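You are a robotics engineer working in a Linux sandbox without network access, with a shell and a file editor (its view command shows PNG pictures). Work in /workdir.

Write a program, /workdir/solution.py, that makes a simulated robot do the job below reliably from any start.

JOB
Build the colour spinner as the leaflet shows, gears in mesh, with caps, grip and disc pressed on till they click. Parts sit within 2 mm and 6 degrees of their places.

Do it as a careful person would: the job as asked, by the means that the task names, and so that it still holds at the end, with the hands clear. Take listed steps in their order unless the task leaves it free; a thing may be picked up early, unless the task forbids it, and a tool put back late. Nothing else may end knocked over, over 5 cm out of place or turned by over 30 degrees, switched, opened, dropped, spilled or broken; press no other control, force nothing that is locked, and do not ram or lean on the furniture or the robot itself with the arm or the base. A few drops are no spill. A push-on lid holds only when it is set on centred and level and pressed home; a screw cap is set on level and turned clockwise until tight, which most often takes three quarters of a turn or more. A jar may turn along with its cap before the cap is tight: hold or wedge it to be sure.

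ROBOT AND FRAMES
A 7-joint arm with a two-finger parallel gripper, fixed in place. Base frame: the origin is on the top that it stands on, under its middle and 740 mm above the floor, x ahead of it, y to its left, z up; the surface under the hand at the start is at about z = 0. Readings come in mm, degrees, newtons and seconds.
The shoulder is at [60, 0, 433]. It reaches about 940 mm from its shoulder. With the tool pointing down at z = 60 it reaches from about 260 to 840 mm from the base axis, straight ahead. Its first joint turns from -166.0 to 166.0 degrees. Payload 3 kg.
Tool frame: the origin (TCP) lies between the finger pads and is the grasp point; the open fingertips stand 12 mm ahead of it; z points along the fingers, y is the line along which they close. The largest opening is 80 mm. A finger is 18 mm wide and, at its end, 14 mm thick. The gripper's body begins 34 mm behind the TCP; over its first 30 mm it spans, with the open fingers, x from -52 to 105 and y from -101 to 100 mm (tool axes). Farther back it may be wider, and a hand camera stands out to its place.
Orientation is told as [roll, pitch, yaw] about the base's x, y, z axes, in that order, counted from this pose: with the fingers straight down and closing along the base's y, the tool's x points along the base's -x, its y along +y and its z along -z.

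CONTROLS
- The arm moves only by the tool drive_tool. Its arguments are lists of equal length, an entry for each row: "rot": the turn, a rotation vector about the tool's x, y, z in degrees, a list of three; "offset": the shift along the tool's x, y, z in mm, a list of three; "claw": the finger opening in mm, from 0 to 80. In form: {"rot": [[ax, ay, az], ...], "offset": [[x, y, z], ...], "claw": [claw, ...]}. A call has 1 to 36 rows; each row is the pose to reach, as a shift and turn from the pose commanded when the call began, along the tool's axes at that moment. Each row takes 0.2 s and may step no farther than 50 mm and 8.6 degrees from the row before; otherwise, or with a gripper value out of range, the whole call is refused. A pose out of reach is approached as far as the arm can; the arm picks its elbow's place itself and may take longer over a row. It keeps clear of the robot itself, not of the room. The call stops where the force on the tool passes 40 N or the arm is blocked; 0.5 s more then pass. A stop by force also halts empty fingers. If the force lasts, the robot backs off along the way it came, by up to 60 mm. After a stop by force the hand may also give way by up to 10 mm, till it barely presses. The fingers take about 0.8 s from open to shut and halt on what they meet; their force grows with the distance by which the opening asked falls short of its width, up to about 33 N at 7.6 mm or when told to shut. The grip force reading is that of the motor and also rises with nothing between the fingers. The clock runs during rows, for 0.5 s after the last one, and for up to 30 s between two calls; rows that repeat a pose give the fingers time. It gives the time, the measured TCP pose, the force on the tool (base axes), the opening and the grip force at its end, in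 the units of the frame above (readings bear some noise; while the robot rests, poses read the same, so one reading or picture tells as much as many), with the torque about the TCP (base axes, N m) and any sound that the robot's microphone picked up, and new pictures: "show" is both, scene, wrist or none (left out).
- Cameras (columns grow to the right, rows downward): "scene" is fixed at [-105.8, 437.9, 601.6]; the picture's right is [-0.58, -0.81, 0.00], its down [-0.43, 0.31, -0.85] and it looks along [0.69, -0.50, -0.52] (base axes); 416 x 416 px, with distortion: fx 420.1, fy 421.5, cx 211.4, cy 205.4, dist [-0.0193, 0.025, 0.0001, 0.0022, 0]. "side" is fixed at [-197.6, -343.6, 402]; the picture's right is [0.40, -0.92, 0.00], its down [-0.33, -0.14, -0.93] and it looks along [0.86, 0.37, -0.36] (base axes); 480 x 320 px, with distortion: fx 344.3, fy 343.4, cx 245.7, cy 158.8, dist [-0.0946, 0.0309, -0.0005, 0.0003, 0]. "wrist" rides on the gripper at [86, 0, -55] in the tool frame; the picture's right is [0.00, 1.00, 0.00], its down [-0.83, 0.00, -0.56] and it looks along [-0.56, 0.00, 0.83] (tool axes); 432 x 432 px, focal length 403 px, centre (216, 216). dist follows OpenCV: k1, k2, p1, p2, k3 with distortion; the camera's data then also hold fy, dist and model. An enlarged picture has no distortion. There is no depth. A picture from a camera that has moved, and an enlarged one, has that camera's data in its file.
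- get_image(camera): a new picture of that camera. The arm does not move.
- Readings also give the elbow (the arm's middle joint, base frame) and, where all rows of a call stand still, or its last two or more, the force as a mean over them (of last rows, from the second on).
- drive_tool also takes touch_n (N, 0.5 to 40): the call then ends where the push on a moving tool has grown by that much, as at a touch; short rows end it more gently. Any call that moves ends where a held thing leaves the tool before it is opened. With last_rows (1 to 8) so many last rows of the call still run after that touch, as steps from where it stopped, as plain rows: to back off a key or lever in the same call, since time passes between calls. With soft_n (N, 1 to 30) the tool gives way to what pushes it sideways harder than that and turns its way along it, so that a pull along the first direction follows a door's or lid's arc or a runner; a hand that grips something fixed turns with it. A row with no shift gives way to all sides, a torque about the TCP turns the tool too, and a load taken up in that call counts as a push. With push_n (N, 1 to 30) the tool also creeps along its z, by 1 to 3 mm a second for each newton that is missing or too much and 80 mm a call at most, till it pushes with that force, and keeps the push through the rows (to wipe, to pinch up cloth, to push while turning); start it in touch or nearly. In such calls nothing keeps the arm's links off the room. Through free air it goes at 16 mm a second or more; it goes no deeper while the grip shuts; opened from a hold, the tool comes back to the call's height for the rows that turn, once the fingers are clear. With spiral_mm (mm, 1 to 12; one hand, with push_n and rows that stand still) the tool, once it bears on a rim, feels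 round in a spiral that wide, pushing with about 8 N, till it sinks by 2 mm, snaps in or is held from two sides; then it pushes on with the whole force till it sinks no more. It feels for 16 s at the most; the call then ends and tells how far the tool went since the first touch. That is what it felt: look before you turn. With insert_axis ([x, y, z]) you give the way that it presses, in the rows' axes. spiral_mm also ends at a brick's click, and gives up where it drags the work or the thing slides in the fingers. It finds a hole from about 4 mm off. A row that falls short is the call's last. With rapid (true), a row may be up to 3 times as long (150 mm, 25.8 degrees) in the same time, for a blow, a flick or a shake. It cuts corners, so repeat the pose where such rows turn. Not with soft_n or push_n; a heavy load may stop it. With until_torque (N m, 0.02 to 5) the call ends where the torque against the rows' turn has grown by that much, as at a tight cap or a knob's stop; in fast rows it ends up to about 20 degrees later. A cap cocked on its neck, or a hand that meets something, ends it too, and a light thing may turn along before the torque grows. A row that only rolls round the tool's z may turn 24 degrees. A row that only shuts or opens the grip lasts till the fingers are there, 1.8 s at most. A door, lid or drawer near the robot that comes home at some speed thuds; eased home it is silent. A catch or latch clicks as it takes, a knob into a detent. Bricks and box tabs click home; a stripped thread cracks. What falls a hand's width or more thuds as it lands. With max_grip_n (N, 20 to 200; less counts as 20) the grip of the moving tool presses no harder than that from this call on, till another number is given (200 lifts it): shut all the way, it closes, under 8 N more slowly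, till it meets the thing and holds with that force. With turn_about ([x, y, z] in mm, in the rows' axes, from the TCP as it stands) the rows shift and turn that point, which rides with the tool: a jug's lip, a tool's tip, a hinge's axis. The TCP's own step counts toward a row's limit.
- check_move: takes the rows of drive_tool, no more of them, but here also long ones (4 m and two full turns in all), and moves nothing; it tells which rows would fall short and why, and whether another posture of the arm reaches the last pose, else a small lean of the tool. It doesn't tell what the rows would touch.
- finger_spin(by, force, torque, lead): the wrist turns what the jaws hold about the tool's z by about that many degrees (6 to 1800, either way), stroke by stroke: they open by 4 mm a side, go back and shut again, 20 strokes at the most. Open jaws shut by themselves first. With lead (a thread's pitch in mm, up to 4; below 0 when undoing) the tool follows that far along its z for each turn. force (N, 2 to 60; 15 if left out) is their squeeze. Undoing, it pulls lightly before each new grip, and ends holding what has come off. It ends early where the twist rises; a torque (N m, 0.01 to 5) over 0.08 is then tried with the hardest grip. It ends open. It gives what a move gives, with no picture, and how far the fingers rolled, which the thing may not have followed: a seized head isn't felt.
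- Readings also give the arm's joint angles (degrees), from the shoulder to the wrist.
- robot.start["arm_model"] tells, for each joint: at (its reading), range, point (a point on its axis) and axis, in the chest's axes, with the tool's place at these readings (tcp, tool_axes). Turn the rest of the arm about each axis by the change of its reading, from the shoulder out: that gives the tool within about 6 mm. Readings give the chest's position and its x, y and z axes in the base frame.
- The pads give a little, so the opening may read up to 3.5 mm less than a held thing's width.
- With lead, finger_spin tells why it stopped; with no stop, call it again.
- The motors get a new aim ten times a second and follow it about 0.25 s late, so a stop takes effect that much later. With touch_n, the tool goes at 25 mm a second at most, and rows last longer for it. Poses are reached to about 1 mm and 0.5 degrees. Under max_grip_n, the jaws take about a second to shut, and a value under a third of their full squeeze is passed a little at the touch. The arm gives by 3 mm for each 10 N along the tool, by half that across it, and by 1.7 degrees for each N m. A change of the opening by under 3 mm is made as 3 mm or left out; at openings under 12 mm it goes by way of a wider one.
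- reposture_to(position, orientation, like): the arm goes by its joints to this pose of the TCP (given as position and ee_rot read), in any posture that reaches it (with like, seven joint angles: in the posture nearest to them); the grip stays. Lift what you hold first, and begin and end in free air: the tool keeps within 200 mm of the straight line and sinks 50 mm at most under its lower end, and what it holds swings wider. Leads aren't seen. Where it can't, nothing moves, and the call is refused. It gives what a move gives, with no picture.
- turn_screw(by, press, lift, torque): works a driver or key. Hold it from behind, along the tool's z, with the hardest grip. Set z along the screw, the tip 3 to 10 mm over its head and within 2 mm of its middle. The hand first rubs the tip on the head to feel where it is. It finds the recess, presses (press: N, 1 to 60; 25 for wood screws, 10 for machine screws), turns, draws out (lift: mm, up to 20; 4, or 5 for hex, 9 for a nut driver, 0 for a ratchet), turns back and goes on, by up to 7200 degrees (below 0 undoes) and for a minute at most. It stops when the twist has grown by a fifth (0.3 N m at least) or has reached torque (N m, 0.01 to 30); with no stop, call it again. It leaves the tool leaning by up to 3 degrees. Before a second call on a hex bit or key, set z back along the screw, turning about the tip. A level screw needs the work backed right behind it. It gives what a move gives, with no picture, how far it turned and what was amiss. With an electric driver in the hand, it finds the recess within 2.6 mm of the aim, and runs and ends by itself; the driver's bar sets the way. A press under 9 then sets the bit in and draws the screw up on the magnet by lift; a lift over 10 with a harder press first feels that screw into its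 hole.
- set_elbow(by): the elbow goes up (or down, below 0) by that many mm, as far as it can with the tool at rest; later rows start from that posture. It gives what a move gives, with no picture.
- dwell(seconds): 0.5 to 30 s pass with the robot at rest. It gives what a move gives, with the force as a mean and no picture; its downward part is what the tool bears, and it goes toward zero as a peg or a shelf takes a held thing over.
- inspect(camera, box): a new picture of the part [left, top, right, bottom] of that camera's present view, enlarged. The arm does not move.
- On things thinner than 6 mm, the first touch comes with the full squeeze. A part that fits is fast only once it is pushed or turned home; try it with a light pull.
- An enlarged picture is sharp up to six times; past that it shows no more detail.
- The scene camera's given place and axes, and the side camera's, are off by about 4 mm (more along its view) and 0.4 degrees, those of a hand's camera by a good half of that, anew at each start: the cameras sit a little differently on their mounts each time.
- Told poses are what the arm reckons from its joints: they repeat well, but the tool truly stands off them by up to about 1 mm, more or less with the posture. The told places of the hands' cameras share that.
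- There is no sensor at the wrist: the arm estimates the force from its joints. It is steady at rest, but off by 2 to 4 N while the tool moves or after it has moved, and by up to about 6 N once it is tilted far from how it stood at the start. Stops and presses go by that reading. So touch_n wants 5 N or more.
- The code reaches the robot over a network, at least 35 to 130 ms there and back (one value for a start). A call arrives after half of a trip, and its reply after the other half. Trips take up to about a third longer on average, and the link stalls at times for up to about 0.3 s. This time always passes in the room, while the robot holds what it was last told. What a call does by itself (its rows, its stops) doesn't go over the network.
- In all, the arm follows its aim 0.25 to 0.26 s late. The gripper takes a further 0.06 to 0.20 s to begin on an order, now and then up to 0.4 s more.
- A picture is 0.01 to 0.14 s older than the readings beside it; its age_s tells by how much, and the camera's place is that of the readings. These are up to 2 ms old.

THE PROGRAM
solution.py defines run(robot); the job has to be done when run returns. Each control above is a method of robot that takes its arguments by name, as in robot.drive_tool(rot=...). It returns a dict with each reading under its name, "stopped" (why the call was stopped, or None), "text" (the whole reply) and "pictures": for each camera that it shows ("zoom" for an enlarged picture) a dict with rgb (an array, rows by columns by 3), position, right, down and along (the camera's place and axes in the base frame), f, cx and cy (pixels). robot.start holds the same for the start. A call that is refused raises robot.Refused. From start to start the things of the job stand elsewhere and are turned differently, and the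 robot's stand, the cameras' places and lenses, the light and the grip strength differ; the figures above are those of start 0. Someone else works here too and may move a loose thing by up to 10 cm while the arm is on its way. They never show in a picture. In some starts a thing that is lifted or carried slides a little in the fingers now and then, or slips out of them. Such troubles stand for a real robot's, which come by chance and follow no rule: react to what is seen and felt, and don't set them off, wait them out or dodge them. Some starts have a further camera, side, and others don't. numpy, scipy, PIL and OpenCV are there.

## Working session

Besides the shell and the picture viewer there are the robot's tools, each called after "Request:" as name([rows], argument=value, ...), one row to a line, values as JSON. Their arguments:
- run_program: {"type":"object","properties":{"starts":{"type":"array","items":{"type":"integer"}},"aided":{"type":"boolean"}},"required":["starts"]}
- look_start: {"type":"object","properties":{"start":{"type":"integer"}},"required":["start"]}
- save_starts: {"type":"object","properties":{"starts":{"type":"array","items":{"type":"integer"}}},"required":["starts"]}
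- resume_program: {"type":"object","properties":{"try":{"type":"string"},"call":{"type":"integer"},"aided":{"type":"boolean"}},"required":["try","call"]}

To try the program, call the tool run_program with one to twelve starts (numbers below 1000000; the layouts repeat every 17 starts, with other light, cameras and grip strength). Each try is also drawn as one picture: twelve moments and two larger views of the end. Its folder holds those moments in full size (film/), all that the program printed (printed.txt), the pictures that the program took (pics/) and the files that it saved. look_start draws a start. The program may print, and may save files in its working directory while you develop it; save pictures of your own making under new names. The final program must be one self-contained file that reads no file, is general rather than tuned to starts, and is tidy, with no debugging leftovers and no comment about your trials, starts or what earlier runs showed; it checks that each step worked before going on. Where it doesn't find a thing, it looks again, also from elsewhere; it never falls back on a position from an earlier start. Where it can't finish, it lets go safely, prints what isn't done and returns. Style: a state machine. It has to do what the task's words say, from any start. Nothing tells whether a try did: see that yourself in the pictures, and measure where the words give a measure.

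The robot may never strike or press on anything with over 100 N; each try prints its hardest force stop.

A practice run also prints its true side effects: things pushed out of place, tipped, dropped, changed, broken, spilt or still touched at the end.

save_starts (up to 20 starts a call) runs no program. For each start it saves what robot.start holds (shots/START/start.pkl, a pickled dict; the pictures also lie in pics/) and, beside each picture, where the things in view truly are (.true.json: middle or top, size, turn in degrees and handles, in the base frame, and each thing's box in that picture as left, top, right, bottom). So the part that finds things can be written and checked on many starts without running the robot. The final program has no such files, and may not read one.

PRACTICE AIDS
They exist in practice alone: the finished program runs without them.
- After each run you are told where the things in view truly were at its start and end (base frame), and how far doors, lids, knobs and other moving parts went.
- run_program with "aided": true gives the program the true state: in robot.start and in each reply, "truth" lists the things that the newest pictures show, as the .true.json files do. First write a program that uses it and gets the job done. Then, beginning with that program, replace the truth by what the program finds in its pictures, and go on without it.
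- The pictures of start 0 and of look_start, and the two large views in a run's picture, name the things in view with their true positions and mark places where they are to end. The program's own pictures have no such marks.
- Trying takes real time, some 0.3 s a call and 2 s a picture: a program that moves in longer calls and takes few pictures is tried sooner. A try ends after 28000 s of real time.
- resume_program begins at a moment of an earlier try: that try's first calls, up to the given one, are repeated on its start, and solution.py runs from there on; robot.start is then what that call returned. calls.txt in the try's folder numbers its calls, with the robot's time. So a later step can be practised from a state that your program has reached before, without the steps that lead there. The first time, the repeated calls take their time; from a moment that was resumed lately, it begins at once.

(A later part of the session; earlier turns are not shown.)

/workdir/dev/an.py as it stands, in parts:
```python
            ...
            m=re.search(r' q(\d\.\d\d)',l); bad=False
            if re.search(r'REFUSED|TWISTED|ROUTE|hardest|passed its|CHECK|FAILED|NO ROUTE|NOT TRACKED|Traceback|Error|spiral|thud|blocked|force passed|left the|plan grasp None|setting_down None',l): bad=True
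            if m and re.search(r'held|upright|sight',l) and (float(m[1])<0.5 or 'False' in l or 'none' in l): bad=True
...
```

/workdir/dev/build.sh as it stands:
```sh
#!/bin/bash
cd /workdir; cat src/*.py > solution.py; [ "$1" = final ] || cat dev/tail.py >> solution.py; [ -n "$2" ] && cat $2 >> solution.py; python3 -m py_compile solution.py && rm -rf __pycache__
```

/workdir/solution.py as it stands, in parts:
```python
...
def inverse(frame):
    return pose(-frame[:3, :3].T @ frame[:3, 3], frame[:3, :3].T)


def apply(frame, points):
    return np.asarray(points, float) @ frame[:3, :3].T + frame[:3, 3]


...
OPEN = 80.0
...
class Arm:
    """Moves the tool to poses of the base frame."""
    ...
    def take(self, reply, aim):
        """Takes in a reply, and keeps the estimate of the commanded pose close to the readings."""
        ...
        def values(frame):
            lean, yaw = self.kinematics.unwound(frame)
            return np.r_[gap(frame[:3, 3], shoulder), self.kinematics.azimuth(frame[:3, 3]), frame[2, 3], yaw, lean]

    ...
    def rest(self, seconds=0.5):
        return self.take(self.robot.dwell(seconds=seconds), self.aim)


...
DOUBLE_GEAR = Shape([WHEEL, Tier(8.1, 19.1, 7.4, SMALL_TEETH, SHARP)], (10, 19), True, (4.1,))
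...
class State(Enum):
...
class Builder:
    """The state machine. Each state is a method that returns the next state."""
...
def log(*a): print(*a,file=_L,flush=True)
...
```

```bash
cd /workdir && python3 dev/an.py 29
```

```text
029_start138 #498 t666 cpu105 ku_.....agcLS_agcD..:agcD::agcDagcD::F
    tall pinionA| v13 held tall pinion q0.41 moved [-0.2 0.2 -0.2] turned [ 0.1 -0.8 -0. ] 0.9s
    long spacerD| #203 {} t253 [471.1, 626.6, 93.8] F [-1.4, 0.8, -1.0] op 0.0 stopped in row 3: the held thing left the tool; the commanded pose is now the measured on
    crank gripr| TWISTED [265.9 282.2 78. ] y118 p-25 r-0 [ 34. 40. -7. 149. -72. -31. -19.] [ 12.7 35.2 37.1 144.8 110.5 4.1 -184.9]
    colour discn| v67 held colour disc q0.42 moved [-0.8 0.2 0.2] turned [-0.1 0. -0. ] 0.3s
    colour discn| #485 {push_n: 10, spiral_mm: 4} t654 [430.6, 341.8, 82.1] F [0.5, -2.0, 0.8] op 51.1 the tool went since the first touch: [1.1, -3.6, -4.5] | stopped 
    colour discn| plate moved 0.61 2.64 -1.28deg
029_start128 #420 t513 cpu84 ku_.......:::agcDagccipv_:F
    colour discn| v62 held colour disc q0.41 moved [ 0.1 -0. -0.3] turned [ 0. 0.1 -0. ] 0.3s
029_start139 #459 t612 cpu116 ku_.......agcLS_:::agcDagcD::F
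    tall pinionA| v20 held tall pinion q0.34 moved [-0.6 -0.1 0.6] turned [ 0.1 -0.2 -0. ] 0.7s
    axle capB| #267 {} t352 [330.2, -378.7, 117.1] F [-0.7, -0.2, 0.6] op 0.0 stopped in row 5: the held thing left the tool; the commanded pose is now the measured 
    axle capB| TRAVEL FAILED [ 355.8 -372.4 121.9] y-91 p-0 r0 at [ 330.3 -379.3 117. ] y-94 p-0 r-1 [-73.1, 27.4, 14.0, 139.9, -28.0, 15.4, 60.6]
    crank gripr| TWISTED [ 256.5 -283.8 82.5] y121 p5 r0 [ -68. 30. -1. 144. -111. -1. -79.] [ -53.4 28. -1.5 161.5 -0.3 -14.5 -175.5]
    crank gripr| v64 held crank grip q0.79 moved [ 1.8 -0.1 -0.3] turned [-0.1 5.9 0. ] 0.3s
029_start130 #452 t579 cpu92 ku_.......:agcD::agcDagcD::F
    tall pinionA| v15 held tall pinion q0.32 moved [0.1 0.1 0.2] turned [-0.2 -0.3 0. ] 0.9s
    medium spacerC| TWISTED [ 246. -218.7 89. ] y-85 p5 r-0 [-59. 23. 3. 167. -13. -5. 42.] None
    crank gripr| TWISTED [ 334.8 -235.9 78. ] y21 p-25 r0 [-93. 41. 29. 158. -23. -16. -69.] [ -83.2 37. 38.8 142.5 111.2 1.8 -183.7]
    colour discn| v65 held colour disc q0.41 moved [-0.1 0.1 -0.5] turned [ 0.1 -0. 0. ] 0.3s
029_start131 #492 t701 cpu220 ku_.agaagaLS_..agcLS_a.a...:::agcD::F
    tall pinionA| v13 held tall pinion q0.31 moved [-0.2 0.2 0.4] turned [-0. 0. -0.] 1.0s
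    short spacerB| plan grasp None 7.5s
    short spacerB| plan grasp None 14.0s
    short spacerB| plan grasp None 7.4s
    short spacerB| plan grasp None 13.1s
    medium spacerC| #192 {} t282 [493.5, -54.9, 139.3] F [-0.4, -0.8, -0.8] op 0.0 stopped in row 8: the held thing left the tool; the commanded pose is now the measured 
    medium spacerC| TRAVEL FAILED [493. -55.3 138.2] y20 p15 r-0 at [493.2 -55.3 139.3] y20 p15 r0 [-10.1, 22.0, 3.5, 138.5, -14.1, 33.7, -13.8]
    yellow gearC| TWISTED [255.2 -85.2 86.6] y-36 p25 r0 [-28. 20. 4. 167. 12. 18. -0.] None
    yellow gearC| TWISTED [254.1 -55.9 87.2] y36 p25 r-0 [ 12. 21. -24. 169. -49. 13. 2.] None
    colour discn| v68 held colour disc q0.42 moved [-0.5 0.1 -0.4] turned [0. 0.1 0. ] 0.4s
    colour discn| #478 {push_n: 10, spiral_mm: 4} t688 [549.2, -59.6, 82.1] F [-0.1, -0.6, 1.1] op 51.0 the tool went since the first touch: [-1.0, 0.0, -4.9] | stopped
029_start137 #428 t542 cpu86 ku_agcD.......:::agcD::F
    axle capD| TWISTED [232.3 -98. 78.7] y5 p25 r0 [-46. 23. 10. 165. -61. 23. 21.] None
    colour discn| v61 held colour disc q0.40 moved [-0.2 0.1 0. ] turned [-0. 0.1 -0. ] 0.3s
    colour discn| #415 {push_n: 10, spiral_mm: 4} t530 [341.0, -429.5, 81.8] F [-1.0, -0.2, 2.6] op 51.0 the tool went since the first touch: [-4.0, 0.6, -4.4] | stoppe
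    colour discn| plate moved 2.03 2.52 -0.97deg
029_start129 #533 t678 cpu108 fkuS_agcDagcD...agcciv_....:::agcDagcD::F
    tall pinionA| v14 held tall pinion q0.41 moved [-0.4 -0. 0. ] turned [ 0.1 0.8 -0.3] 0.9s
    tall pinionA| TWISTED [403.3 -18.5 78.7] y84 p-22 r0 [-63. 40. 32. 155. -44. 2. -74.] [ -21.9 27.6 17.9 150. 75. 14. -164.7]
    crank gripr| #489 {push_n: 30.0} t623 [425.2, -110.4, 77.8] F [0.5, -0.6, 1.6] op 14.2 heard: snap | stopped in row 8: the force on the tool passed its limit at 40
    colour discn| #519 {push_n: 10, spiral_mm: 4} t665 [544.1, -110.6, 81.6] F [-0.9, 0.0, 3.0] op 51.1 the tool went since the first touch: [-3.5, -0.1, -4.3] | stoppe
    colour discn| plate moved 2.40 0.24 -0.06deg
029_start133 #500 t628 cpu100 fku_agcDagagagcD.aLS_......:::agcD::F
    tall pinionA| v18 held tall pinion q0.53 moved [ 5.1 -0.1 2.1] turned [-0. -0.1 0. ] 0.7s
    tall pinionA| v20 held tall pinion q0.40 moved [ 0. -0. -0.1] turned [-0.1 -0.4 -0. ] 0.8s
    colour discn| v68 held colour disc q0.49 moved [-0.6 -0. -0.2] turned [-0.1 0.1 -0. ] 0.3s
    colour discn| #487 {push_n: 10, spiral_mm: 4} t616 [343.2, -426.7, 81.0] F [0.4, -0.7, 3.5] op 51.0 the tool went since the first touch: [-2.9, 3.0, -4.4] | stopped
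    colour discn| plate moved 2.85 -0.11 0.02deg
029_start132 #461 t632 cpu117 fku_....a...::agcD:agcDagcD::F
    tall pinionA| v13 held tall pinion q0.40 moved [ 0. -0. 0.4] turned [-0.1 -0.2 -0. ] 1.0s
    yellow gearC| TWISTED [255.1 -84.1 87.1] y-36 p25 r0 [-29. 20. 4. 167. 12. 18. -0.] None
    crank gripr| plan grasp None 4.0s
    crank gripr| plan grasp None 4.1s
029_start140 #541 t783 cpu185 fkuS_.......::aNaNaaNaagcDagcD:agcDagcD::F
    tall pinionA| v14 held tall pinion q0.38 moved [-0.6 -0.2 0.5] turned [ 0.3 1.2 -0. ] 0.9s
    axle capD| plan grasp None 1.2s
    axle capD| plan grasp None 2.0s
    axle capD| plan grasp None 1.3s
    axle capD| plan grasp None 2.0s
    axle capD| #352 {touch_n: 8} t464 [98.0, 250.9, 17.1] F [-1.9, 0.7, 3.1] op 0.0 stopped in row 18: touch
    axle capD| plan grasp None 1.8s
    axle capD| plan grasp None 2.5s
    axle capD| plan grasp None 1.9s
    axle capD| plan grasp None 2.3s
    axle capD| plan grasp None 2.8s
    axle capD| plan grasp None 4.4s
    axle capD| plan grasp None 3.4s
    axle capD| plan grasp None 6.3s
    +7 more
029_start134 #439 t560 cpu97 ku_aLS_.......::agcD:::F
    tall pinionA| v21 held tall pinion q0.44 moved [-0.2 -0.1 0.3] turned [ 0.2 -0.4 0. ] 0.9s
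    crank gripr| #394 {touch_n: 40.0} t497 [258.1, -343.5, 87.4] F [-0.8, 0.1, 0.9] op 14.0 stopped in row 5: the force on the tool passed its limit at 44 N (the readi
    crank gripr| #396 {push_n: 30.0, spiral_mm: 2} t515 [257.3, -344.1, 84.1] F [2.3, -0.1, 5.9] op 14.0 the tool went since the first touch: [-0.7, -0.6, -1.4]
    crank gripr| #398 {touch_n: 40.0} t517 [256.0, -343.9, 76.1] F [1.2, -0.7, 2.0] op 14.0 heard: snap | stopped in row 6: the force on the tool passed its limit at 4
    colour discn| v67 held colour disc q0.41 moved [-0.2 -0.2 1.8] turned [-0. 0.5 -0. ] 0.4s
029_start135 #766 t1324 cpu1317 fkuS_.......::agcD:agcDagcLS_aaaaLS_aagaLS_aagaLS_aLS_aaagaaaaaF
    tall pinionA| v41 held tall pinion q0.33 moved [-0.6 -0.2 0.6] turned [-0.1 -0.1 -0. ] 0.8s
    medium spacerC| TWISTED [320.7 118.9 77.8] y-45 p5 r0 [ 7. 27. 16. 167. 15. -11. 53.] None
    crank gripr| plan grasp None 8.2s
    crank gripr| plan grasp None 8.1s
    crank gripr| #485 {} t641 [381.7, 453.1, 115.6] F [2.1, 1.3, 0.6] op 0.0 heard: thud | stopped in row 9: the held thing left the tool; the commanded pose is now th
    crank gripr| TRAVEL FAILED [326.6 398.4 72.4] y155 p56 r-0 at [381.2 452.8 115.6] y99 p1 r-8 [45.7, 34.5, 7.0, 124.7, -32.0, 18.7, -17.5]
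    crank gripr| plan grasp None 30.9s
    crank gripr| plan grasp None 31.2s
    crank gripr| plan grasp None 36.4s
    crank gripr| plan grasp None 34.6s
    crank gripr| plan grasp None 19.4s
    crank gripr| plan grasp None 40.3s
    crank gripr| plan grasp None 20.1s
    crank gripr| plan grasp None 41.2s
    +19 more
```

```bash
cd /workdir && n=$(grep -n "#485" runs/029_start135/log.txt | cut -d: -f1); sed -n "$((n-8)),\$p" runs/029_start135/log.txt | grep -v "set_e" | cut -c1-150 | head -120
```

```text
bash: 283
285
286: arithmetic syntax error in expression (error token is "285
286")
```

```bash
cd /workdir && n=$(grep -n "APPROACH.*crank grip" runs/029_start134/log.txt | head -1| cut -d: -f1); sed -n "$n,+28p" runs/029_start134/log.txt | cut -c1-220; grep -n "crank gear" runs/029_start134/log.txt | cut -c1-160
```

```text
> APPROACH #372 t467 cpu90 crank grip on the crank gear
   plan grasp [ 183.2 -367.2   16.7] y-135 p0 r0 c2 0.9s
   #373 set_e {'by': 150} t469 [332.5, -347.3, 140.6] F [-0.6, -1.4, 0.0] op 80.0 out of reach, approached as far as the arm can: row 1
   v62 loose crank grip q0.72 [107.   71.7   0. ] tilt0.0 spin-137.8  0.8s
   plan grasp [ 182.2 -367.2   16.7] y-135 p-0 r-0 c0 0.5s
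> GRASP #377 t472 cpu92 
   #379 drive {'touch_n': 8} t478 [181.7, -366.9, 16.3] F [0.0, -0.2, -0.1] op 28.9 
> CARRY #382 t481 cpu92 
   plan fitting [ 259.6 -343.7   79.8] y-45 p0 r-0 c5 0.1s
   v63 held crank grip q0.66 moved [-1.  -0.2  0.4] turned [-0.1  0.2 -0. ]  0.3s
   plate moved 0.50 0.21 -0.00deg
   v64 sight crank gear q0.64 True
   plan fitting [ 258.5 -342.7   80.2] y-45 p-0 r-0 c0 0.0s
> INSERT #387 t486 cpu93 
   #391 drive {'touch_n': 16.0} t492 [258.2, -343.8, 90.5] F [-0.3, -1.3, 0.4] op 14.0 stopped in row 5: touch
> PRESS #391 t492 cpu93 
   #392 drive {'push_n': 30.0} t495 [257.6, -343.1, 85.7] F [-5.6, 6.5, 28.8] op 14.0 
   #394 drive {'touch_n': 40.0} t497 [258.1, -343.5, 87.4] F [-0.8, 0.1, 0.9] op 14.0 stopped in row 5: the force on the tool passed its limit at 44 N (the readings are from after the stop); the commanded pose is now the
   #396 drive {'push_n': 30.0, 'spiral_mm': 2} t515 [257.3, -344.1, 84.1] F [2.3, -0.1, 5.9] op 14.0 the tool went since the first touch: [-0.7, -0.6, -1.4]
   #398 drive {'touch_n': 40.0} t517 [256.0, -343.9, 76.1] F [1.2, -0.7, 2.0] op 14.0 heard: snap | stopped in row 6: the force on the tool passed its limit at 45 N (the readings are from after the stop); the commanded p
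> VERIFY #402 t521 cpu93 
   plate moved -0.29 -0.30 -0.10deg
   v65 upright crank grip q0.83 [68.9  0.4 64.2] tilt0.6 spin-48.2  0.3s
> NEXT_STEP #407 t525 cpu94 
> APPROACH #407 t525 cpu94 colour disc on the tall pinion
   plan grasp [ 455.8 -400.6   27.1] y-115 p0 r0 c3 0.8s
   #408 set_e {'by': 150} t527 [332.2, -347.4, 141.6] F [-1.2, -0.9, -0.1] op 79.6 out of reach, approached as far as the arm can: row 1
   v66 loose colour disc q0.78 [-109.7  -98.1   11.8] tilt0.1 spin-135.2  0.2s
   plan grasp [ 455.2 -401.    26.9] y-115 p0 r0 c3 0.8s
12:   v7 loose crank gear q0.64 [202.6  88.5   0. ] tilt0.0 spin95.5  2.0s
147:> APPROACH #238 t292 cpu66 crank gear on axle D
149:   v44 loose crank gear q0.64 [202.6  90.2  -0. ] tilt0.1 spin95.7  2.0s
155:   v45 held crank gear q0.66 moved [-0.5 -0.1  1.6] turned [-0.2  1.1 -0. ]  1.1s
164:   v47 upright crank gear q0.62 [51.6  0.  51.3] tilt0.7 spin0.9  0.6s
241:> APPROACH #372 t467 cpu90 crank grip on the crank gear
252:   v64 sight crank gear q0.64 True
```

```bash
cd /workdir && n=$(grep -n "left the tool" runs/029_start135/log.txt | head -1 | cut -d: -f1); sed -n "$((n-4)),\$p" runs/029_start135/log.txt | grep -v "set_e" | cut -c1-130 | head -110
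```

```text
   #480 drive {'touch_n': 8} t635 [515.8, 478.9, 28.7] F [0.5, 0.0, 0.1] op 28.5 
> CARRY #483 t638 cpu170 
   plan fitting None 0.0s
   plan setting_down [326.6 398.4  27.4] y155 p56 r-0 c34 0.1s
   #485 drive {} t641 [381.7, 453.1, 115.6] F [2.1, 1.3, 0.6] op 0.0 heard: thud | stopped in row 9: the held thing left the tool;
   TRAVEL FAILED [326.6 398.4  72.4] y155 p56 r-0 at [381.2 452.8 115.6] y99 p1 r-8 [45.7, 34.5, 7.0, 124.7, -32.0, 18.7, -17.5]
> LOST #485 t641 cpu171 
> SEARCH #485 t641 cpu171 
   v85 loose crank grip q0.43 [ 41.  -39.2  20. ] tilt91.5 spin88.6  1.2s
   v86 loose crank grip q0.44 [  5.4 -39.5  22. ] tilt90.7 spin85.8  1.2s
   v87 loose crank grip q0.50 [ 34.5 -39.   29.5] tilt89.9 spin90.3  1.0s
   v88 loose crank grip q0.49 [ -9.1 -38.9  29.5] tilt90.0 spin90.3  1.0s
> NEXT_STEP #501 t652 cpu176 
> APPROACH #501 t652 cpu176 crank grip on the crank gear
   plan grasp [340.  310.7  38.5] y135 p20 r0 c226 13.0s
   v89 loose crank grip q0.68 [ 17.5 -27.5  29.5] tilt90.0 spin0.2  0.9s
   plan grasp None 30.9s
   plan end_grasp [342.  316.6  39.1] y135 p40 r0 c33 2.5s
> APPROACH #505 t671 cpu223 crank grip on the crank gear
   plan grasp None 31.2s
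   plan end_grasp [342.  316.6  39.1] y135 p40 r0 c33 2.3s
   v90 loose crank grip q0.48 [ 20.6 -37.8  29.5] tilt90.0 spin90.4  0.8s
   plan grasp [351.  319.5  37.6] y135 p20 r0 c227 13.2s
> APPROACH #509 t703 cpu271 crank grip on the crank gear
   plan grasp [351.  319.5  37.6] y135 p20 r0 c227 13.6s
   v91 loose crank grip q0.61 [  2.8 -27.4  29.5] tilt90.0 spin-0.0  0.8s
   plan grasp None 36.4s
   plan end_grasp [352.5 326.9  39.1] y135 p40 r0 c35 2.4s
> APPROACH #513 t733 cpu324 crank grip on the crank gear
   plan grasp None 34.6s
   plan end_grasp [352.5 326.9  39.1] y135 p40 r0 c35 2.3s
   v92 loose crank grip q0.42 [ 19.6 -38.9  29.5] tilt90.1 spin89.8  1.0s
> LOST #517 t766 cpu362 
> SEARCH #517 t766 cpu362 
   v93 loose crank grip q0.44 [-114.4 -102.2   11.5] tilt29.4 spin136.1  0.9s
   v94 loose crank grip q0.48 [ 84.7 -37.9  29.5] tilt89.9 spin89.6  0.7s
> NEXT_STEP #551 t793 cpu365 
> APPROACH #551 t793 cpu365 crank grip on the crank gear
   plan grasp [308.4 271.2  38.1] y134 p40 r0 c235 15.4s
   v95 loose crank grip q0.56 [ 77.7 -37.4  18.9] tilt95.7 spin87.1  1.0s
   plan grasp None 19.4s
   plan end_grasp None 1.7s
   plan grasp None 40.3s
   plan nudge None 34.1s
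> APPROACH #555 t813 cpu477 crank grip on the crank gear
   plan grasp None 20.1s
   plan end_grasp None 1.8s
   plan grasp None 41.2s
   plan nudge None 35.1s
   v96 loose crank grip q0.64 [ 84.7 -21.6  29.5] tilt90.0 spin179.3  0.9s
   plan grasp None 29.7s
   plan end_grasp [314.8 281.2  39.1] y134 p40 r0 c36 2.1s
> GRASP #561 t878 cpu608 
   #563 drive {'touch_n': 8} t882 [315.0, 281.8, 38.9] F [0.6, 0.7, 0.3] op 33.3 
> APPROACH #566 t886 cpu608 crank grip on the crank gear
   plan grasp None 30.3s
   plan end_grasp [314.8 281.2  39.1] y134 p40 r0 c35 2.0s
   v97 loose crank grip q0.42 [ 77.3 -16.1  29.5] tilt90.0 spin-89.8  1.1s
> LOST #570 t918 cpu641 
> SEARCH #570 t918 cpu641 
   v98 loose crank grip q0.27 [-90.7 -75.6  19.5] tilt90.0 spin-135.1  0.9s
   v99 loose crank grip q0.40 [-106.2 -153.4    9.1] tilt97.5 spin-0.4  1.2s
   v100 loose crank grip q0.42 [91.5 12.6 27.6] tilt71.0 spin179.9  1.3s
   v101 loose crank grip q0.26 [-122.   -76.9   12.6] tilt23.9 spin133.5  1.0s
   v102 loose crank grip q0.50 [-33.  -38.7  29.5] tilt89.8 spin89.6  0.8s
> NEXT_STEP #631 t970 cpu649 
> APPROACH #631 t970 cpu649 crank grip on the crank gear
   plan grasp [386.2 360.1  36.6] y134 p35 r0 c238 15.9s
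   v103 loose crank grip q0.54 [-28.2 -37.6  25.3] tilt91.6 spin89.7  1.1s
   plan grasp None 34.0s
   plan end_grasp None 1.3s
   plan grasp None 69.1s
   plan nudge None 25.9s
> APPROACH #635 t990 cpu796 crank grip on the crank gear
   plan grasp None 31.9s
   plan end_grasp None 1.3s
   plan grasp None 64.8s
   plan nudge None 23.8s
   v104 loose crank grip q0.62 [-24.4 -22.3  29.5] tilt90.0 spin179.8  0.8s
   plan grasp None 34.9s
   plan end_grasp [394.7 360.8  39.1] y119 p40 r0 c54 2.3s
> GRASP #641 t1056 cpu956 
   #643 drive {'touch_n': 8} t1060 [395.8, 361.6, 39.1] F [1.5, 1.1, 1.5] op 32.6 
> APPROACH #646 t1064 cpu956 crank grip on the crank gear
   plan grasp None 33.7s
   plan end_grasp [394.7 360.8  39.1] y119 p40 r0 c51 2.3s
   v105 loose crank grip q0.44 [-29.2 -38.7  32.6] tilt97.9 spin89.8  0.9s
> LOST #650 t1096 cpu993 
> SEARCH #650 t1096 cpu993 
   v106 loose crank grip q0.30 [-123.   -82.    14.5] tilt28.4 spin128.4  1.0s
   v107 loose crank grip q0.28 [-120.6  -75.2   14.4] tilt23.0 spin134.9  1.0s
   v108 loose crank grip q0.26 [-92.7 -72.4  19. ] tilt89.8 spin-45.5  1.0s
   v109 loose crank grip q0.40 [ 36.8 -42.6  27.1] tilt76.5 spin89.9  1.1s
   v110 loose crank grip q0.47 [  6.8 -40.3  18. ] tilt76.2 spin89.8  1.4s
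> NEXT_STEP #703 t1138 cpu1001 
> APPROACH #703 t1138 cpu1001 crank grip on the crank gear
   plan grasp None 36.1s
   plan end_grasp None 1.4s
   plan grasp None 66.0s
   plan nudge None 48.2s
   v111 loose crank grip q0.00 [  6.8 -29.3   9.4] tilt0.0 spin135.2  0.6s
> LOST #707 t1172 cpu1153 
> SEARCH #707 t1172 cpu1153 
   v112 loose crank grip q0.51 [-114.3 -144.4    7.5] tilt89.9 spin0.1  0.9s
> NEXT_STEP #728 t1188 cpu1155 
> APPROACH #728 t1188 cpu1155 crank grip on the crank gear
   plan grasp None 9.5s
   plan end_grasp [355.3 490.4  17.3] y135 p30 r0 c31 1.4s
   v113 loose crank grip q0.51 [-106.2 -140.2    7.4] tilt89.7 spin-89.7  0.7s
   plan grasp [355.5 494.7  17.9] y135 p50 r-0 c110 0.6s
```

View /workdir/runs/029_start135/film.png

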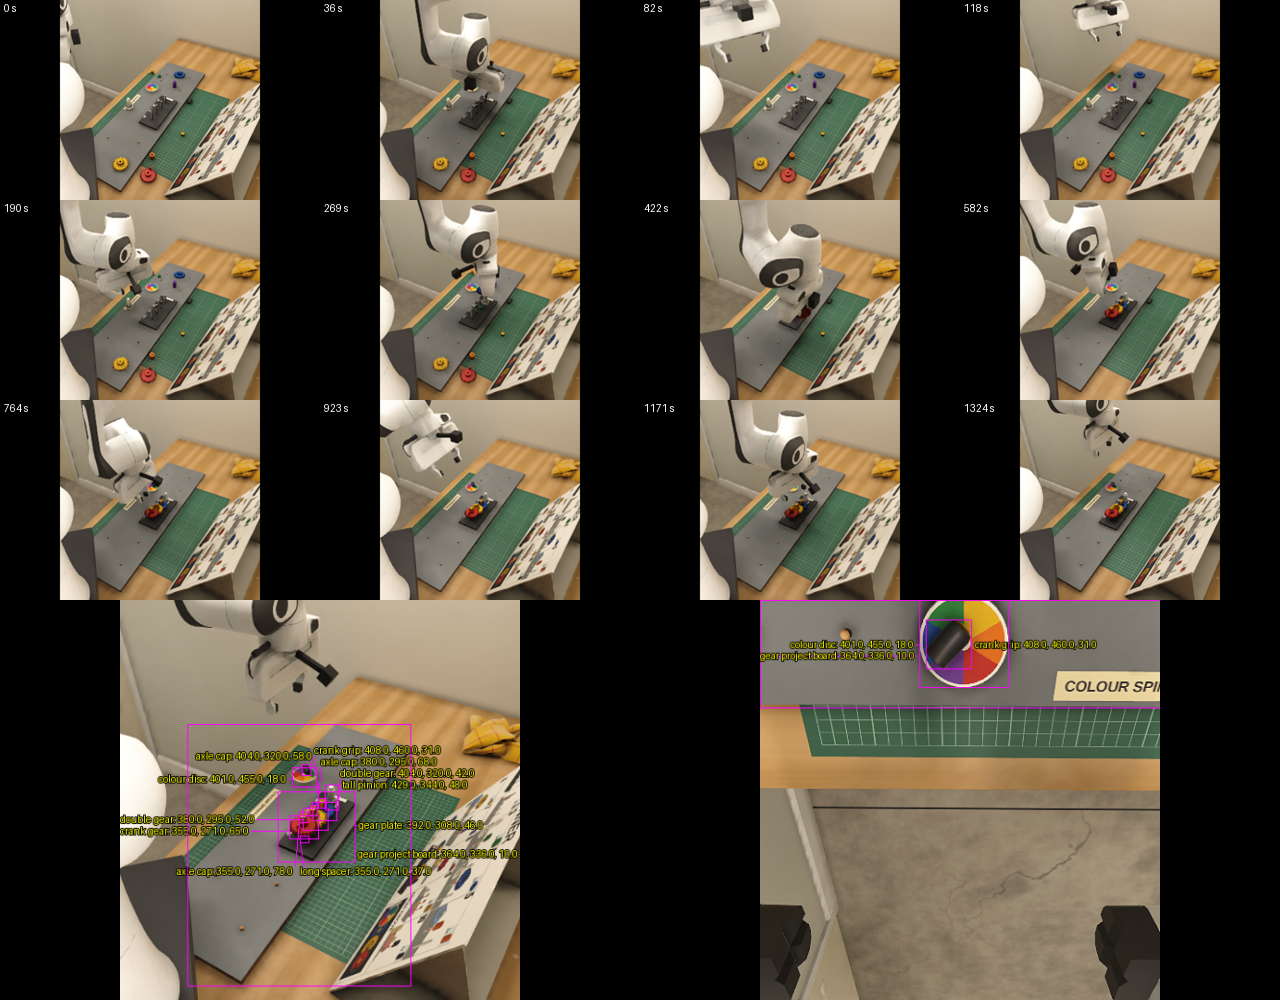

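```bash
cd /workdir && cat > dev/drop.py <<'E'


# ---- development only: lets parts go at random on their way, to practise the recovery
_RNG=[None]; _DROP=dict(armed=False,done=set(),p=0.55,kinds=None)
_travel=Builder.travel
def _t(s,goal,opening=OPEN):
    if _RNG[0] is None: _RNG[0]=np.random.default_rng(int(abs(s.arm.robot.start['pictures']['wrist']['rgb'].astype(np.int64).sum())))
    if s.held is not None and s.step not in _DROP['done'] and s.visits[State.GIVE_UP]==0:
        _DROP['done'].add(s.step)
        _DROP['armed']=_RNG[0].random()<(_DROP['p'] if _DROP['kinds'] is None else _DROP['kinds'].get(s.step.kind.name,0))
    r=_travel(s,goal,opening); _DROP['armed']=False
    return r
Builder.travel=_t
_follow=Arm.follow
def _f(s,poses,**o):
    if not _DROP['armed']: return _follow(s,poses,**o)
    _DROP['armed']=False
    poses=(poses+[poses[-1]])[:30]; k=int(_RNG[0].integers(0,max(1,len(poses)-2))); poses=poses[:k+3]
    rows=s.rows(poses); rows['claw'][k:]=[min(80.,s.opening+14)]*len(rows['claw'][k:])
    s.take(s.robot.drive_tool(**rows),poses[-1]); s.take(s.robot.drive_tool(**s.rows([s.aim]*2)),s.aim); s.rest(1.0)
    b=_B[0]; kind=b.thing.kind; s.robot.get_image(camera='scene'); tr=list(s.robot.truth); s.robot.get_image(camera='wrist'); tr+=s.robot.truth
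    name='double gear' if kind.shape is DOUBLE_GEAR else kind.name; P=inverse(b.bench.plate); seen={}
    for t in tr:
        if t['name']==name and 'centre' in t and all(np.linalg.norm(o.middle-t['centre'])>6 for o in b.bench.things if o is not b.thing): seen[tuple(t['centre'])]='%s tilt%s'%(apply(P,t['centre']),t.get('tilt'))
    log('   DROP',kind.name,'from',apply(P,poses[min(k+1,len(poses)-1)][:3,3]),'to',list(seen.values()))
    s.arrived=False
    return False
Arm.follow=_f
E
sed -i "s/REFUSED|TWISTED|/REFUSED|DROP|/; s/|plan grasp None|setting_down None//; s/CHECK|FAILED|/CHECK|/" dev/an.py && dev/build.sh dev dev/drop.py && tail -3 solution.py
```

```text
    s.arrived=False
    return False
Arm.follow=_f
```

Request:
run_program(starts=[0,1,2,3,4,5,6,7], aided=true)

```text
start 0: the program ran to its end; ended at 1074 s after 866 calls; force stops 0; side effects: none; picture: runs/030_start0/film.png
truly, at the start (base frame, mm): gear plate middle [495.0, -60.0, 46.0], turned -180.0 degrees; tall pinion middle [465.0, -159.0, 26.0], turned 89.0 degrees; short spacer middle [780.0, 120.0, 5.0], turned 114.0 degrees; medium spacer middle [286.0, 20.0, 22.0], turned -90.0 degrees; long spacer middle [654.0, -10.0, 27.0], turned -87.0 degrees; double gear middle [787.0, -46.0, 22.0], turned 115.0 degrees; double gear middle [235.0, -70.0, 22.0], turned -180.0 degrees; crank gear middle [335.0, -70.0, 25.0], turned -180.0 degrees; axle cap middle [673.0, 107.0, 7.0], turned 12.0 degrees; axle cap middle [489.0, 65.0, 19.0], turned -26.0 degrees; axle cap middle [215.0, -129.0, 7.0], turned -85.0 degrees; crank grip middle [439.0, 59.0, 20.0], turned -178.0 degrees; colour disc middle [605.0, 38.0, 18.0], turned 180.0 degrees; gear project board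 middle [495.0, -20.0, 10.0], turned 180.0 degrees
truly, at the end (base frame, mm): gear plate middle [495.0, -60.0, 46.0], turned 180.0 degrees; tall pinion middle [547.0, -61.0, 48.0], turned 97.0 degrees; medium spacer middle [478.0, -60.0, 32.0], turned -23.0 degrees; long spacer middle [443.0, -60.0, 37.0], turned -27.0 degrees; double gear middle [512.0, -60.0, 42.0], turned 107.0 degrees; double gear middle [478.0, -60.0, 52.0], turned -117.0 degrees; crank gear middle [443.0, -60.0, 65.0], turned -178.0 degrees; axle cap middle [478.0, -60.0, 68.0], turned 29.0 degrees; axle cap middle [512.0, -60.0, 58.0], turned -58.0 degrees; axle cap middle [443.0, -60.0, 78.0], turned -56.0 degrees; crank grip middle [425.0, -61.0, 75.0], turned 15.0 degrees; colour disc middle [596.0, -25.0, 24.0], turned 84.0 degrees; colour spinner leaflet middle [411.0, -306.0, 133.0], turned 176.0 degrees; gear project board middle [495.0, -20.0, 10.0], turned -180.0 degrees; orange t-shirt middle [49.0, -338.0, 32.0], its own corners (two of the hem, then the upper outer ends) [[45.0, -259.0, 1.0], [53.0, -331.0, 1.0], [-49.0, -387.0, 1.0], [126.0, -283.0, 1.0]], the middle of its top edge [27.0, -422.0, 5.0], 20% lying open
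Not done: colour disc on the tall pinion

start 1: the program ran to its end; ended at 794 s after 445 calls; force stops 0; side effects: none; picture: runs/030_start1/film.png
truly, at the start (base frame, mm): gear plate middle [308.0, -393.0, 46.0], turned 135.0 degrees; tall pinion middle [327.0, -580.0, 11.0], turned -55.0 degrees; short spacer middle [617.0, -460.0, 5.0], turned -30.0 degrees; medium spacer middle [205.0, -188.0, 22.0], turned -157.0 degrees; long spacer middle [542.0, -463.0, 27.0], turned -125.0 degrees; double gear middle [494.0, -535.0, 22.0], turned 32.0 degrees; double gear middle [117.0, -216.0, 22.0], turned 135.0 degrees; crank gear middle [187.0, -286.0, 25.0], turned 135.0 degrees; axle cap middle [583.0, -425.0, 7.0], turned -48.0 degrees; axle cap middle [214.0, -478.0, 7.0], turned -174.0 degrees; axle cap middle [210.0, -101.0, 19.0], turned 178.0 degrees; crank grip middle [329.0, -523.0, 8.0], turned 15.0 degrees; colour disc middle [455.0, -401.0, 18.0], turned 135.0 degrees; colour spinner leaflet middle [28.0, -511.0, 133.0], turned 129.0 degrees; gear project board middle [336.0, -364.0, 10.0], turned 135.0 degrees; mug middle [-304.0, -495.0, 48.0], turned -175.0 degrees
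truly, at the end (base frame, mm): gear plate middle [307.0, -393.0, 46.0], turned 135.0 degrees; tall pinion middle [344.0, -429.0, 48.0], turned -27.0 degrees; medium spacer middle [295.0, -380.0, 32.0], turned -169.0 degrees; long spacer middle [542.0, -463.0, 27.0], turned -125.0 degrees; double gear middle [320.0, -405.0, 42.0], turned 39.0 degrees; double gear middle [272.0, -478.0, 10.0], turned 157.0 degrees; crank gear middle [187.0, -286.0, 25.0], turned 135.0 degrees; axle cap middle [583.0, -425.0, 7.0], turned -48.0 degrees; axle cap middle [214.0, -478.0, 7.0], turned -174.0 degrees; axle cap middle [210.0, -101.0, 19.0], turned 178.0 degrees; crank grip middle [329.0, -523.0, 8.0], turned 15.0 degrees; colour disc middle [455.0, -401.0, 18.0], turned 135.0 degrees; gear project board middle [336.0, -364.0, 10.0], turned 135.0 degrees; colour spinner leaflet middle [28.0, -511.0, 133.0], turned 129.0 degrees; duster middle [466.0, -879.0, 20.0], its own corners [[451.0, -933.0, 6.0], [368.0, -912.0, 1.0], [483.0, -898.0, 40.0], [557.0, -896.0, 1.0]], 20% lying open
Not done: yellow gear on axle C; long spacer on axle D; crank gear on axle D; axle cap on axle B; axle cap on axle C; axle cap on axle D; crank grip on the crank gear; colour disc on the tall pinion

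start 2: the program ran to its end; ended at 941 s after 676 calls; force stops 0; side effects: none; picture: runs/030_start2/film.png
truly, at the start (base frame, mm): gear plate middle [392.0, 308.0, 46.0], turned -135.0 degrees; tall pinion middle [494.0, 378.0, 38.0], turned -132.0 degrees; short spacer middle [453.0, 544.0, 17.0], turned 32.0 degrees; medium spacer middle [213.0, 196.0, 22.0], turned -68.0 degrees; long spacer middle [472.0, 627.0, 15.0], turned 14.0 degrees; double gear middle [528.0, 475.0, 22.0], turned 56.0 degrees; double gear middle [216.0, 117.0, 22.0], turned -135.0 degrees; crank gear middle [287.0, 82.0, 19.0], turned -147.0 degrees; axle cap middle [435.0, 592.0, 7.0], turned 40.0 degrees; axle cap middle [337.0, 428.0, 19.0], turned -171.0 degrees; axle cap middle [139.0, 226.0, 19.0], turned 140.0 degrees; crank grip middle [307.0, 239.0, 19.0], turned -32.0 degrees; colour disc middle [401.0, 455.0, 18.0], turned -135.0 degrees; gear project board middle [364.0, 336.0, 10.0], turned -135.0 degrees
truly, at the end (base frame, mm): gear plate middle [390.0, 313.0, 46.0], turned -131.0 degrees; tall pinion middle [424.0, 352.0, 48.0], turned 129.0 degrees; short spacer middle [401.0, 326.0, 27.0], turned 30.0 degrees; medium spacer middle [379.0, 300.0, 32.0], turned 86.0 degrees; long spacer middle [356.0, 275.0, 37.0], turned 55.0 degrees; double gear middle [401.0, 326.0, 42.0], turned 91.0 degrees; double gear middle [378.0, 301.0, 52.0], turned -121.0 degrees; crank gear middle [356.0, 275.0, 65.0], turned -134.0 degrees; axle cap middle [356.0, 274.0, 78.0], turned 76.0 degrees; axle cap middle [401.0, 326.0, 58.0], turned -92.0 degrees; axle cap middle [378.0, 300.0, 68.0], turned 110.0 degrees; crank grip middle [343.0,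 262.0, 75.0], turned 30.0 degrees; colour disc middle [424.0, 352.0, 72.0], turned -150.0 degrees; gear project board middle [364.0, 336.0, 10.0], turned -135.0 degrees; colour spinner leaflet middle [571.0, 74.0, 133.0], turned -132.0 degrees
The colour spinner is built.

start 3: the program ran to its end; ended at 671 s after 387 calls; force stops 0; side effects: none; picture: runs/030_start3/film.png
truly, at the start (base frame, mm): gear plate middle [343.0, -357.0, 46.0], turned 135.0 degrees; tall pinion middle [409.0, -265.0, 38.0], turned 50.0 degrees; short spacer middle [607.0, -439.0, 17.0], turned -96.0 degrees; medium spacer middle [194.0, -227.0, 22.0], turned 90.0 degrees; long spacer middle [509.0, -472.0, 27.0], turned 61.0 degrees; double gear middle [545.0, -561.0, 22.0], turned -173.0 degrees; double gear middle [152.0, -180.0, 22.0], turned 135.0 degrees; crank gear middle [106.0, -252.0, 13.0], turned 109.0 degrees; axle cap middle [660.0, -436.0, 7.0], turned -21.0 degrees; axle cap middle [186.0, -365.0, 7.0], turned -43.0 degrees; axle cap middle [262.0, -24.0, 7.0], turned 170.0 degrees; crank grip middle [259.0, -289.0, 20.0], turned -99.0 degrees; colour disc middle [490.0, -366.0, 18.0], turned 135.0 degrees; colour spinner leaflet middle [216.0, -604.0, 133.0], turned 135.0 degrees; gear project board middle [371.0, -329.0, 10.0], turned 135.0 degrees
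truly, at the end (base frame, mm): gear plate middle [343.0, -357.0, 46.0], turned 135.0 degrees; tall pinion middle [379.0, -394.0, 48.0], turned 175.0 degrees; short spacer middle [355.0, -369.0, 27.0], turned -26.0 degrees; medium spacer middle [194.0, -227.0, 22.0], turned 90.0 degrees; long spacer middle [509.0, -472.0, 27.0], turned 61.0 degrees; double gear middle [484.0, -509.0, 22.0], turned 60.0 degrees; double gear middle [152.0, -180.0, 22.0], turned 135.0 degrees; crank gear middle [106.0, -252.0, 13.0], turned 109.0 degrees; axle cap middle [660.0, -436.0, 7.0], turned -21.0 degrees; axle cap middle [186.0, -365.0, 7.0], turned -43.0 degrees; axle cap middle [262.0, -24.0, 7.0], turned 170.0 degrees; crank grip middle [258.0, -290.0, 20.0], turned -149.0 degrees; colour disc middle [491.0, -366.0, 18.0], turned 134.0 degrees; colour spinner leaflet middle [216.0, -604.0, 133.0], turned 135.0 degrees; gear project board middle [371.0, -329.0, 10.0], turned 135.0 degrees; duster middle [501.0, -843.0, 20.0], its own corners [[486.0, -897.0, 6.0], [403.0, -877.0, 1.0], [518.0, -862.0, 40.0], [592.0, -860.0, 1.0]], 20% lying open
Not done: blue gear on axle B; medium spacer on axle C; yellow gear on axle C; long spacer on axle D; crank gear on axle D; axle cap on axle B; axle cap on axle C; axle cap on axle D; crank grip on the crank gear; colour disc on the tall pinion

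start 4: the program ran to its end; ended at 1256 s after 983 calls; force stops 0; side effects: none; picture: runs/030_start4/film.png
truly, at the start (base frame, mm): gear plate middle [390.0, 308.0, 46.0], turned -135.0 degrees; tall pinion middle [307.0, 368.0, 38.0], turned 89.0 degrees; short spacer middle [479.0, 442.0, 17.0], turned 138.0 degrees; medium spacer middle [217.0, 193.0, 22.0], turned -38.0 degrees; long spacer middle [458.0, 549.0, 27.0], turned -92.0 degrees; double gear middle [542.0, 497.0, 22.0], turned -107.0 degrees; double gear middle [212.0, 118.0, 22.0], turned -135.0 degrees; crank gear middle [287.0, 144.0, 25.0], turned 36.0 degrees; axle cap middle [492.0, 567.0, 19.0], turned 69.0 degrees; axle cap middle [513.0, 401.0, 19.0], turned 50.0 degrees; axle cap middle [101.0, 231.0, 7.0], turned -135.0 degrees; crank grip middle [544.0, 309.0, 8.0], turned 162.0 degrees; colour disc middle [399.0, 455.0, 18.0], turned -135.0 degrees; colour spinner leaflet middle [599.0, 108.0, 133.0], turned -138.0 degrees; gear project board middle [362.0, 336.0, 10.0], turned -135.0 degrees
truly, at the end (base frame, mm): gear plate middle [391.0, 307.0, 46.0], turned -136.0 degrees; tall pinion middle [428.0, 343.0, 48.0], turned 49.0 degrees; short spacer middle [403.0, 319.0, 27.0], turned 174.0 degrees; medium spacer middle [378.0, 295.0, 32.0], turned -49.0 degrees; long spacer middle [354.0, 271.0, 37.0], turned -37.0 degrees; double gear middle [403.0, 319.0, 42.0], turned -91.0 degrees; double gear middle [378.0, 295.0, 52.0], turned -128.0 degrees; crank gear middle [354.0, 271.0, 65.0], turned -137.0 degrees; axle cap middle [378.0, 295.0, 68.0], turned 69.0 degrees; axle cap middle [403.0, 319.0, 58.0], turned 37.0 degrees; axle cap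 middle [353.0, 271.0, 78.0], turned -151.0 degrees; crank grip middle [340.0, 259.0, 75.0], turned 57.0 degrees; colour disc middle [492.0, 365.0, 18.0], turned 23.0 degrees; gear project board middle [362.0, 336.0, 10.0], turned -135.0 degrees; colour spinner leaflet middle [599.0, 108.0, 133.0], turned -138.0 degrees; orange t-shirt middle [274.0, -204.0, 32.0], its own corners (two of the hem, then the upper outer ends) [[215.0, -152.0, 1.0], [272.0, -196.0, 1.0], [239.0, -309.0, 1.0], [289.0, -111.0, 1.0]], the middle of its top edge [317.0, -279.0, 5.0], 20% lying open
Not done: colour disc on the tall pinion

start 5: the program ran to its end; ended at 784 s after 603 calls; force stops 1, the hardest at 40 N; side effects: none; picture: runs/030_start5/film.png
truly, at the start (base frame, mm): gear plate middle [495.0, -60.0, 46.0], turned -180.0 degrees; tall pinion middle [646.0, -142.0, 26.0], turned 55.0 degrees; short spacer middle [740.0, 115.0, 5.0], turned -105.0 degrees; medium spacer middle [270.0, 0.0, 22.0], turned -52.0 degrees; long spacer middle [695.0, 105.0, 15.0], turned 75.0 degrees; double gear middle [729.0, -10.0, 22.0], turned 157.0 degrees; double gear middle [235.0, -70.0, 22.0], turned -180.0 degrees; crank gear middle [326.0, -113.0, 25.0], turned 130.0 degrees; axle cap middle [660.0, 41.0, 19.0], turned -165.0 degrees; axle cap middle [553.0, 55.0, 19.0], turned 30.0 degrees; axle cap middle [212.0, 65.0, 19.0], turned 92.0 degrees; crank grip middle [385.0, -9.0, 20.0], turned 95.0 degrees; colour disc middle [605.0, 38.0, 18.0], turned -180.0 degrees; colour spinner leaflet middle [531.0, -337.0, 133.0], turned -172.0 degrees; gear project board middle [495.0, -20.0, 10.0], turned -180.0 degrees
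truly, at the end (base frame, mm): gear plate middle [494.0, -59.0, 46.0], turned -180.0 degrees; tall pinion middle [546.0, -59.0, 48.0], turned 53.0 degrees; short spacer middle [511.0, -59.0, 27.0], turned -20.0 degrees; medium spacer middle [477.0, -60.0, 32.0], turned -11.0 degrees; long spacer middle [442.0, -59.0, 37.0], turned 104.0 degrees; double gear middle [512.0, -60.0, 42.0], turned -170.0 degrees; double gear middle [477.0, -59.0, 52.0], turned 173.0 degrees; crank gear middle [443.0, -59.0, 65.0], turned -175.0 degrees; axle cap middle [477.0, -59.0, 68.0], turned -164.0 degrees; axle cap middle [512.0, -59.0, 58.0], turned 67.0 degrees; axle cap middle [443.0, -59.0, 78.0], turned 92.0 degrees; crank grip middle [425.0, -61.0, 75.0], turned 163.0 degrees; colour disc middle [546.0, -59.0, 72.0], turned -180.0 degrees; gear project board middle [495.0, -20.0, 10.0], turned -180.0 degrees; colour spinner leaflet middle [531.0, -337.0, 133.0], turned -172.0 degrees
The colour spinner is built.

start 6: the program ran to its end; ended at 1038 s after 865 calls; force stops 0; side effects: none; picture: runs/030_start6/film.png
truly, at the start (base frame, mm): gear plate middle [495.0, -60.0, 46.0], turned -180.0 degrees; tall pinion middle [631.0, -100.0, 38.0], turned 59.0 degrees; short spacer middle [712.0, 117.0, 5.0], turned -158.0 degrees; medium spacer middle [308.0, -17.0, 22.0], turned -64.0 degrees; long spacer middle [668.0, 74.0, 27.0], turned 113.0 degrees; double gear middle [782.0, -45.0, 22.0], turned 138.0 degrees; double gear middle [235.0, -70.0, 22.0], turned -180.0 degrees; crank gear middle [288.0, -162.0, 13.0], turned 41.0 degrees; axle cap middle [657.0, 111.0, 7.0], turned -106.0 degrees; axle cap middle [380.0, 6.0, 19.0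], turned 6.0 degrees; axle cap middle [249.0, 2.0, 19.0], turned 46.0 degrees; crank grip middle [466.0, 58.0, 20.0], turned -82.0 degrees; colour disc middle [605.0, 38.0, 18.0], turned -180.0 degrees; gear project board middle [495.0, -20.0, 10.0], turned -180.0 degrees; colour spinner leaflet middle [598.0, -344.0, 133.0], turned -178.0 degrees
truly, at the end (base frame, mm): gear plate middle [496.0, -60.0, 46.0], turned 180.0 degrees; tall pinion middle [547.0, -60.0, 48.0], turned 56.0 degrees; short spacer middle [513.0, -60.0, 27.0], turned 159.0 degrees; medium spacer middle [478.0, -60.0, 32.0], turned -4.0 degrees; long spacer middle [444.0, -60.0, 37.0], turned 125.0 degrees; double gear middle [513.0, -60.0, 42.0], turned 173.0 degrees; double gear middle [478.0, -60.0, 52.0], turned -115.0 degrees; crank gear middle [444.0, -60.0, 65.0], turned -179.0 degrees; axle cap middle [478.0, -60.0, 68.0], turned 83.0 degrees; axle cap middle [513.0, -60.0, 58.0], turned 29.0 degrees; axle cap middle [444.0, -60.0, 78.0], turned 70.0 degrees; crank grip middle [426.0, -60.0, 75.0], turned -163.0 degrees; colour disc middle [606.0, -30.0, 22.0], turned 60.0 degrees; duster middle [951.0, -292.0, 20.0], its own corners [[978.0, -341.0, 6.0], [905.0, -385.0, 1.0], [976.0, -293.0, 40.0], [1027.0, -240.0, 1.0]], 20% lying open; colour spinner leaflet middle [598.0, -344.0, 133.0], turned -178.0 degrees; gear project board middle [495.0, -20.0, 10.0], turned -180.0 degrees
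Not done: colour disc on the tall pinion

start 7: the program ran to its end; ended at 687 s after 532 calls; force stops 1, the hardest at 40 N; side effects: none; picture: runs/030_start7/film.png
truly, at the start (base frame, mm): gear plate middle [428.0, 272.0, 46.0], turned -135.0 degrees; tall pinion middle [605.0, 312.0, 26.0], turned -168.0 degrees; short spacer middle [523.0, 579.0, 5.0], turned 145.0 degrees; medium spacer middle [251.0, 176.0, 22.0], turned 167.0 degrees; long spacer middle [481.0, 552.0, 15.0], turned 65.0 degrees; double gear middle [608.0, 508.0, 22.0], turned 172.0 degrees; double gear middle [251.0, 81.0, 22.0], turned -135.0 degrees; crank gear middle [346.0, 115.0, 25.0], turned -19.0 degrees; axle cap middle [532.0, 443.0, 19.0], turned -70.0 degrees; axle cap middle [420.0, 135.0, 7.0], turned 84.0 degrees; axle cap middle [198.0, 132.0, 19.0], turned -150.0 degrees; crank grip middle [247.0, 245.0, 20.0], turned 174.0 degrees; colour disc middle [436.0, 419.0, 18.0], turned -135.0 degrees; gear project board middle [400.0, 301.0, 10.0], turned -135.0 degrees; colour spinner leaflet middle [692.0, 127.0, 133.0], turned -145.0 degrees
truly, at the end (base frame, mm): gear plate middle [428.0, 272.0, 46.0], turned -135.0 degrees; tall pinion middle [464.0, 309.0, 48.0], turned -160.0 degrees; medium spacer middle [416.0, 260.0, 32.0], turned -176.0 degrees; long spacer middle [391.0, 236.0, 37.0], turned 108.0 degrees; double gear middle [440.0, 285.0, 42.0], turned -156.0 degrees; double gear middle [416.0, 260.0, 52.0], turned -108.0 degrees; crank gear middle [392.0, 236.0, 65.0], turned -132.0 degrees; axle cap middle [416.0, 260.0, 68.0], turned -52.0 degrees; axle cap middle [440.0, 285.0, 58.0], turned 107.0 degrees; axle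 cap middle [391.0, 236.0, 78.0], turned -126.0 degrees; crank grip middle [380.0, 222.0, 75.0], turned 32.0 degrees; colour disc middle [464.0, 309.0, 72.0], turned -134.0 degrees; gear project board middle [400.0, 301.0, 10.0], turned -135.0 degrees; colour spinner leaflet middle [692.0, 127.0, 133.0], turned -145.0 degrees
The colour spinner is built.
```

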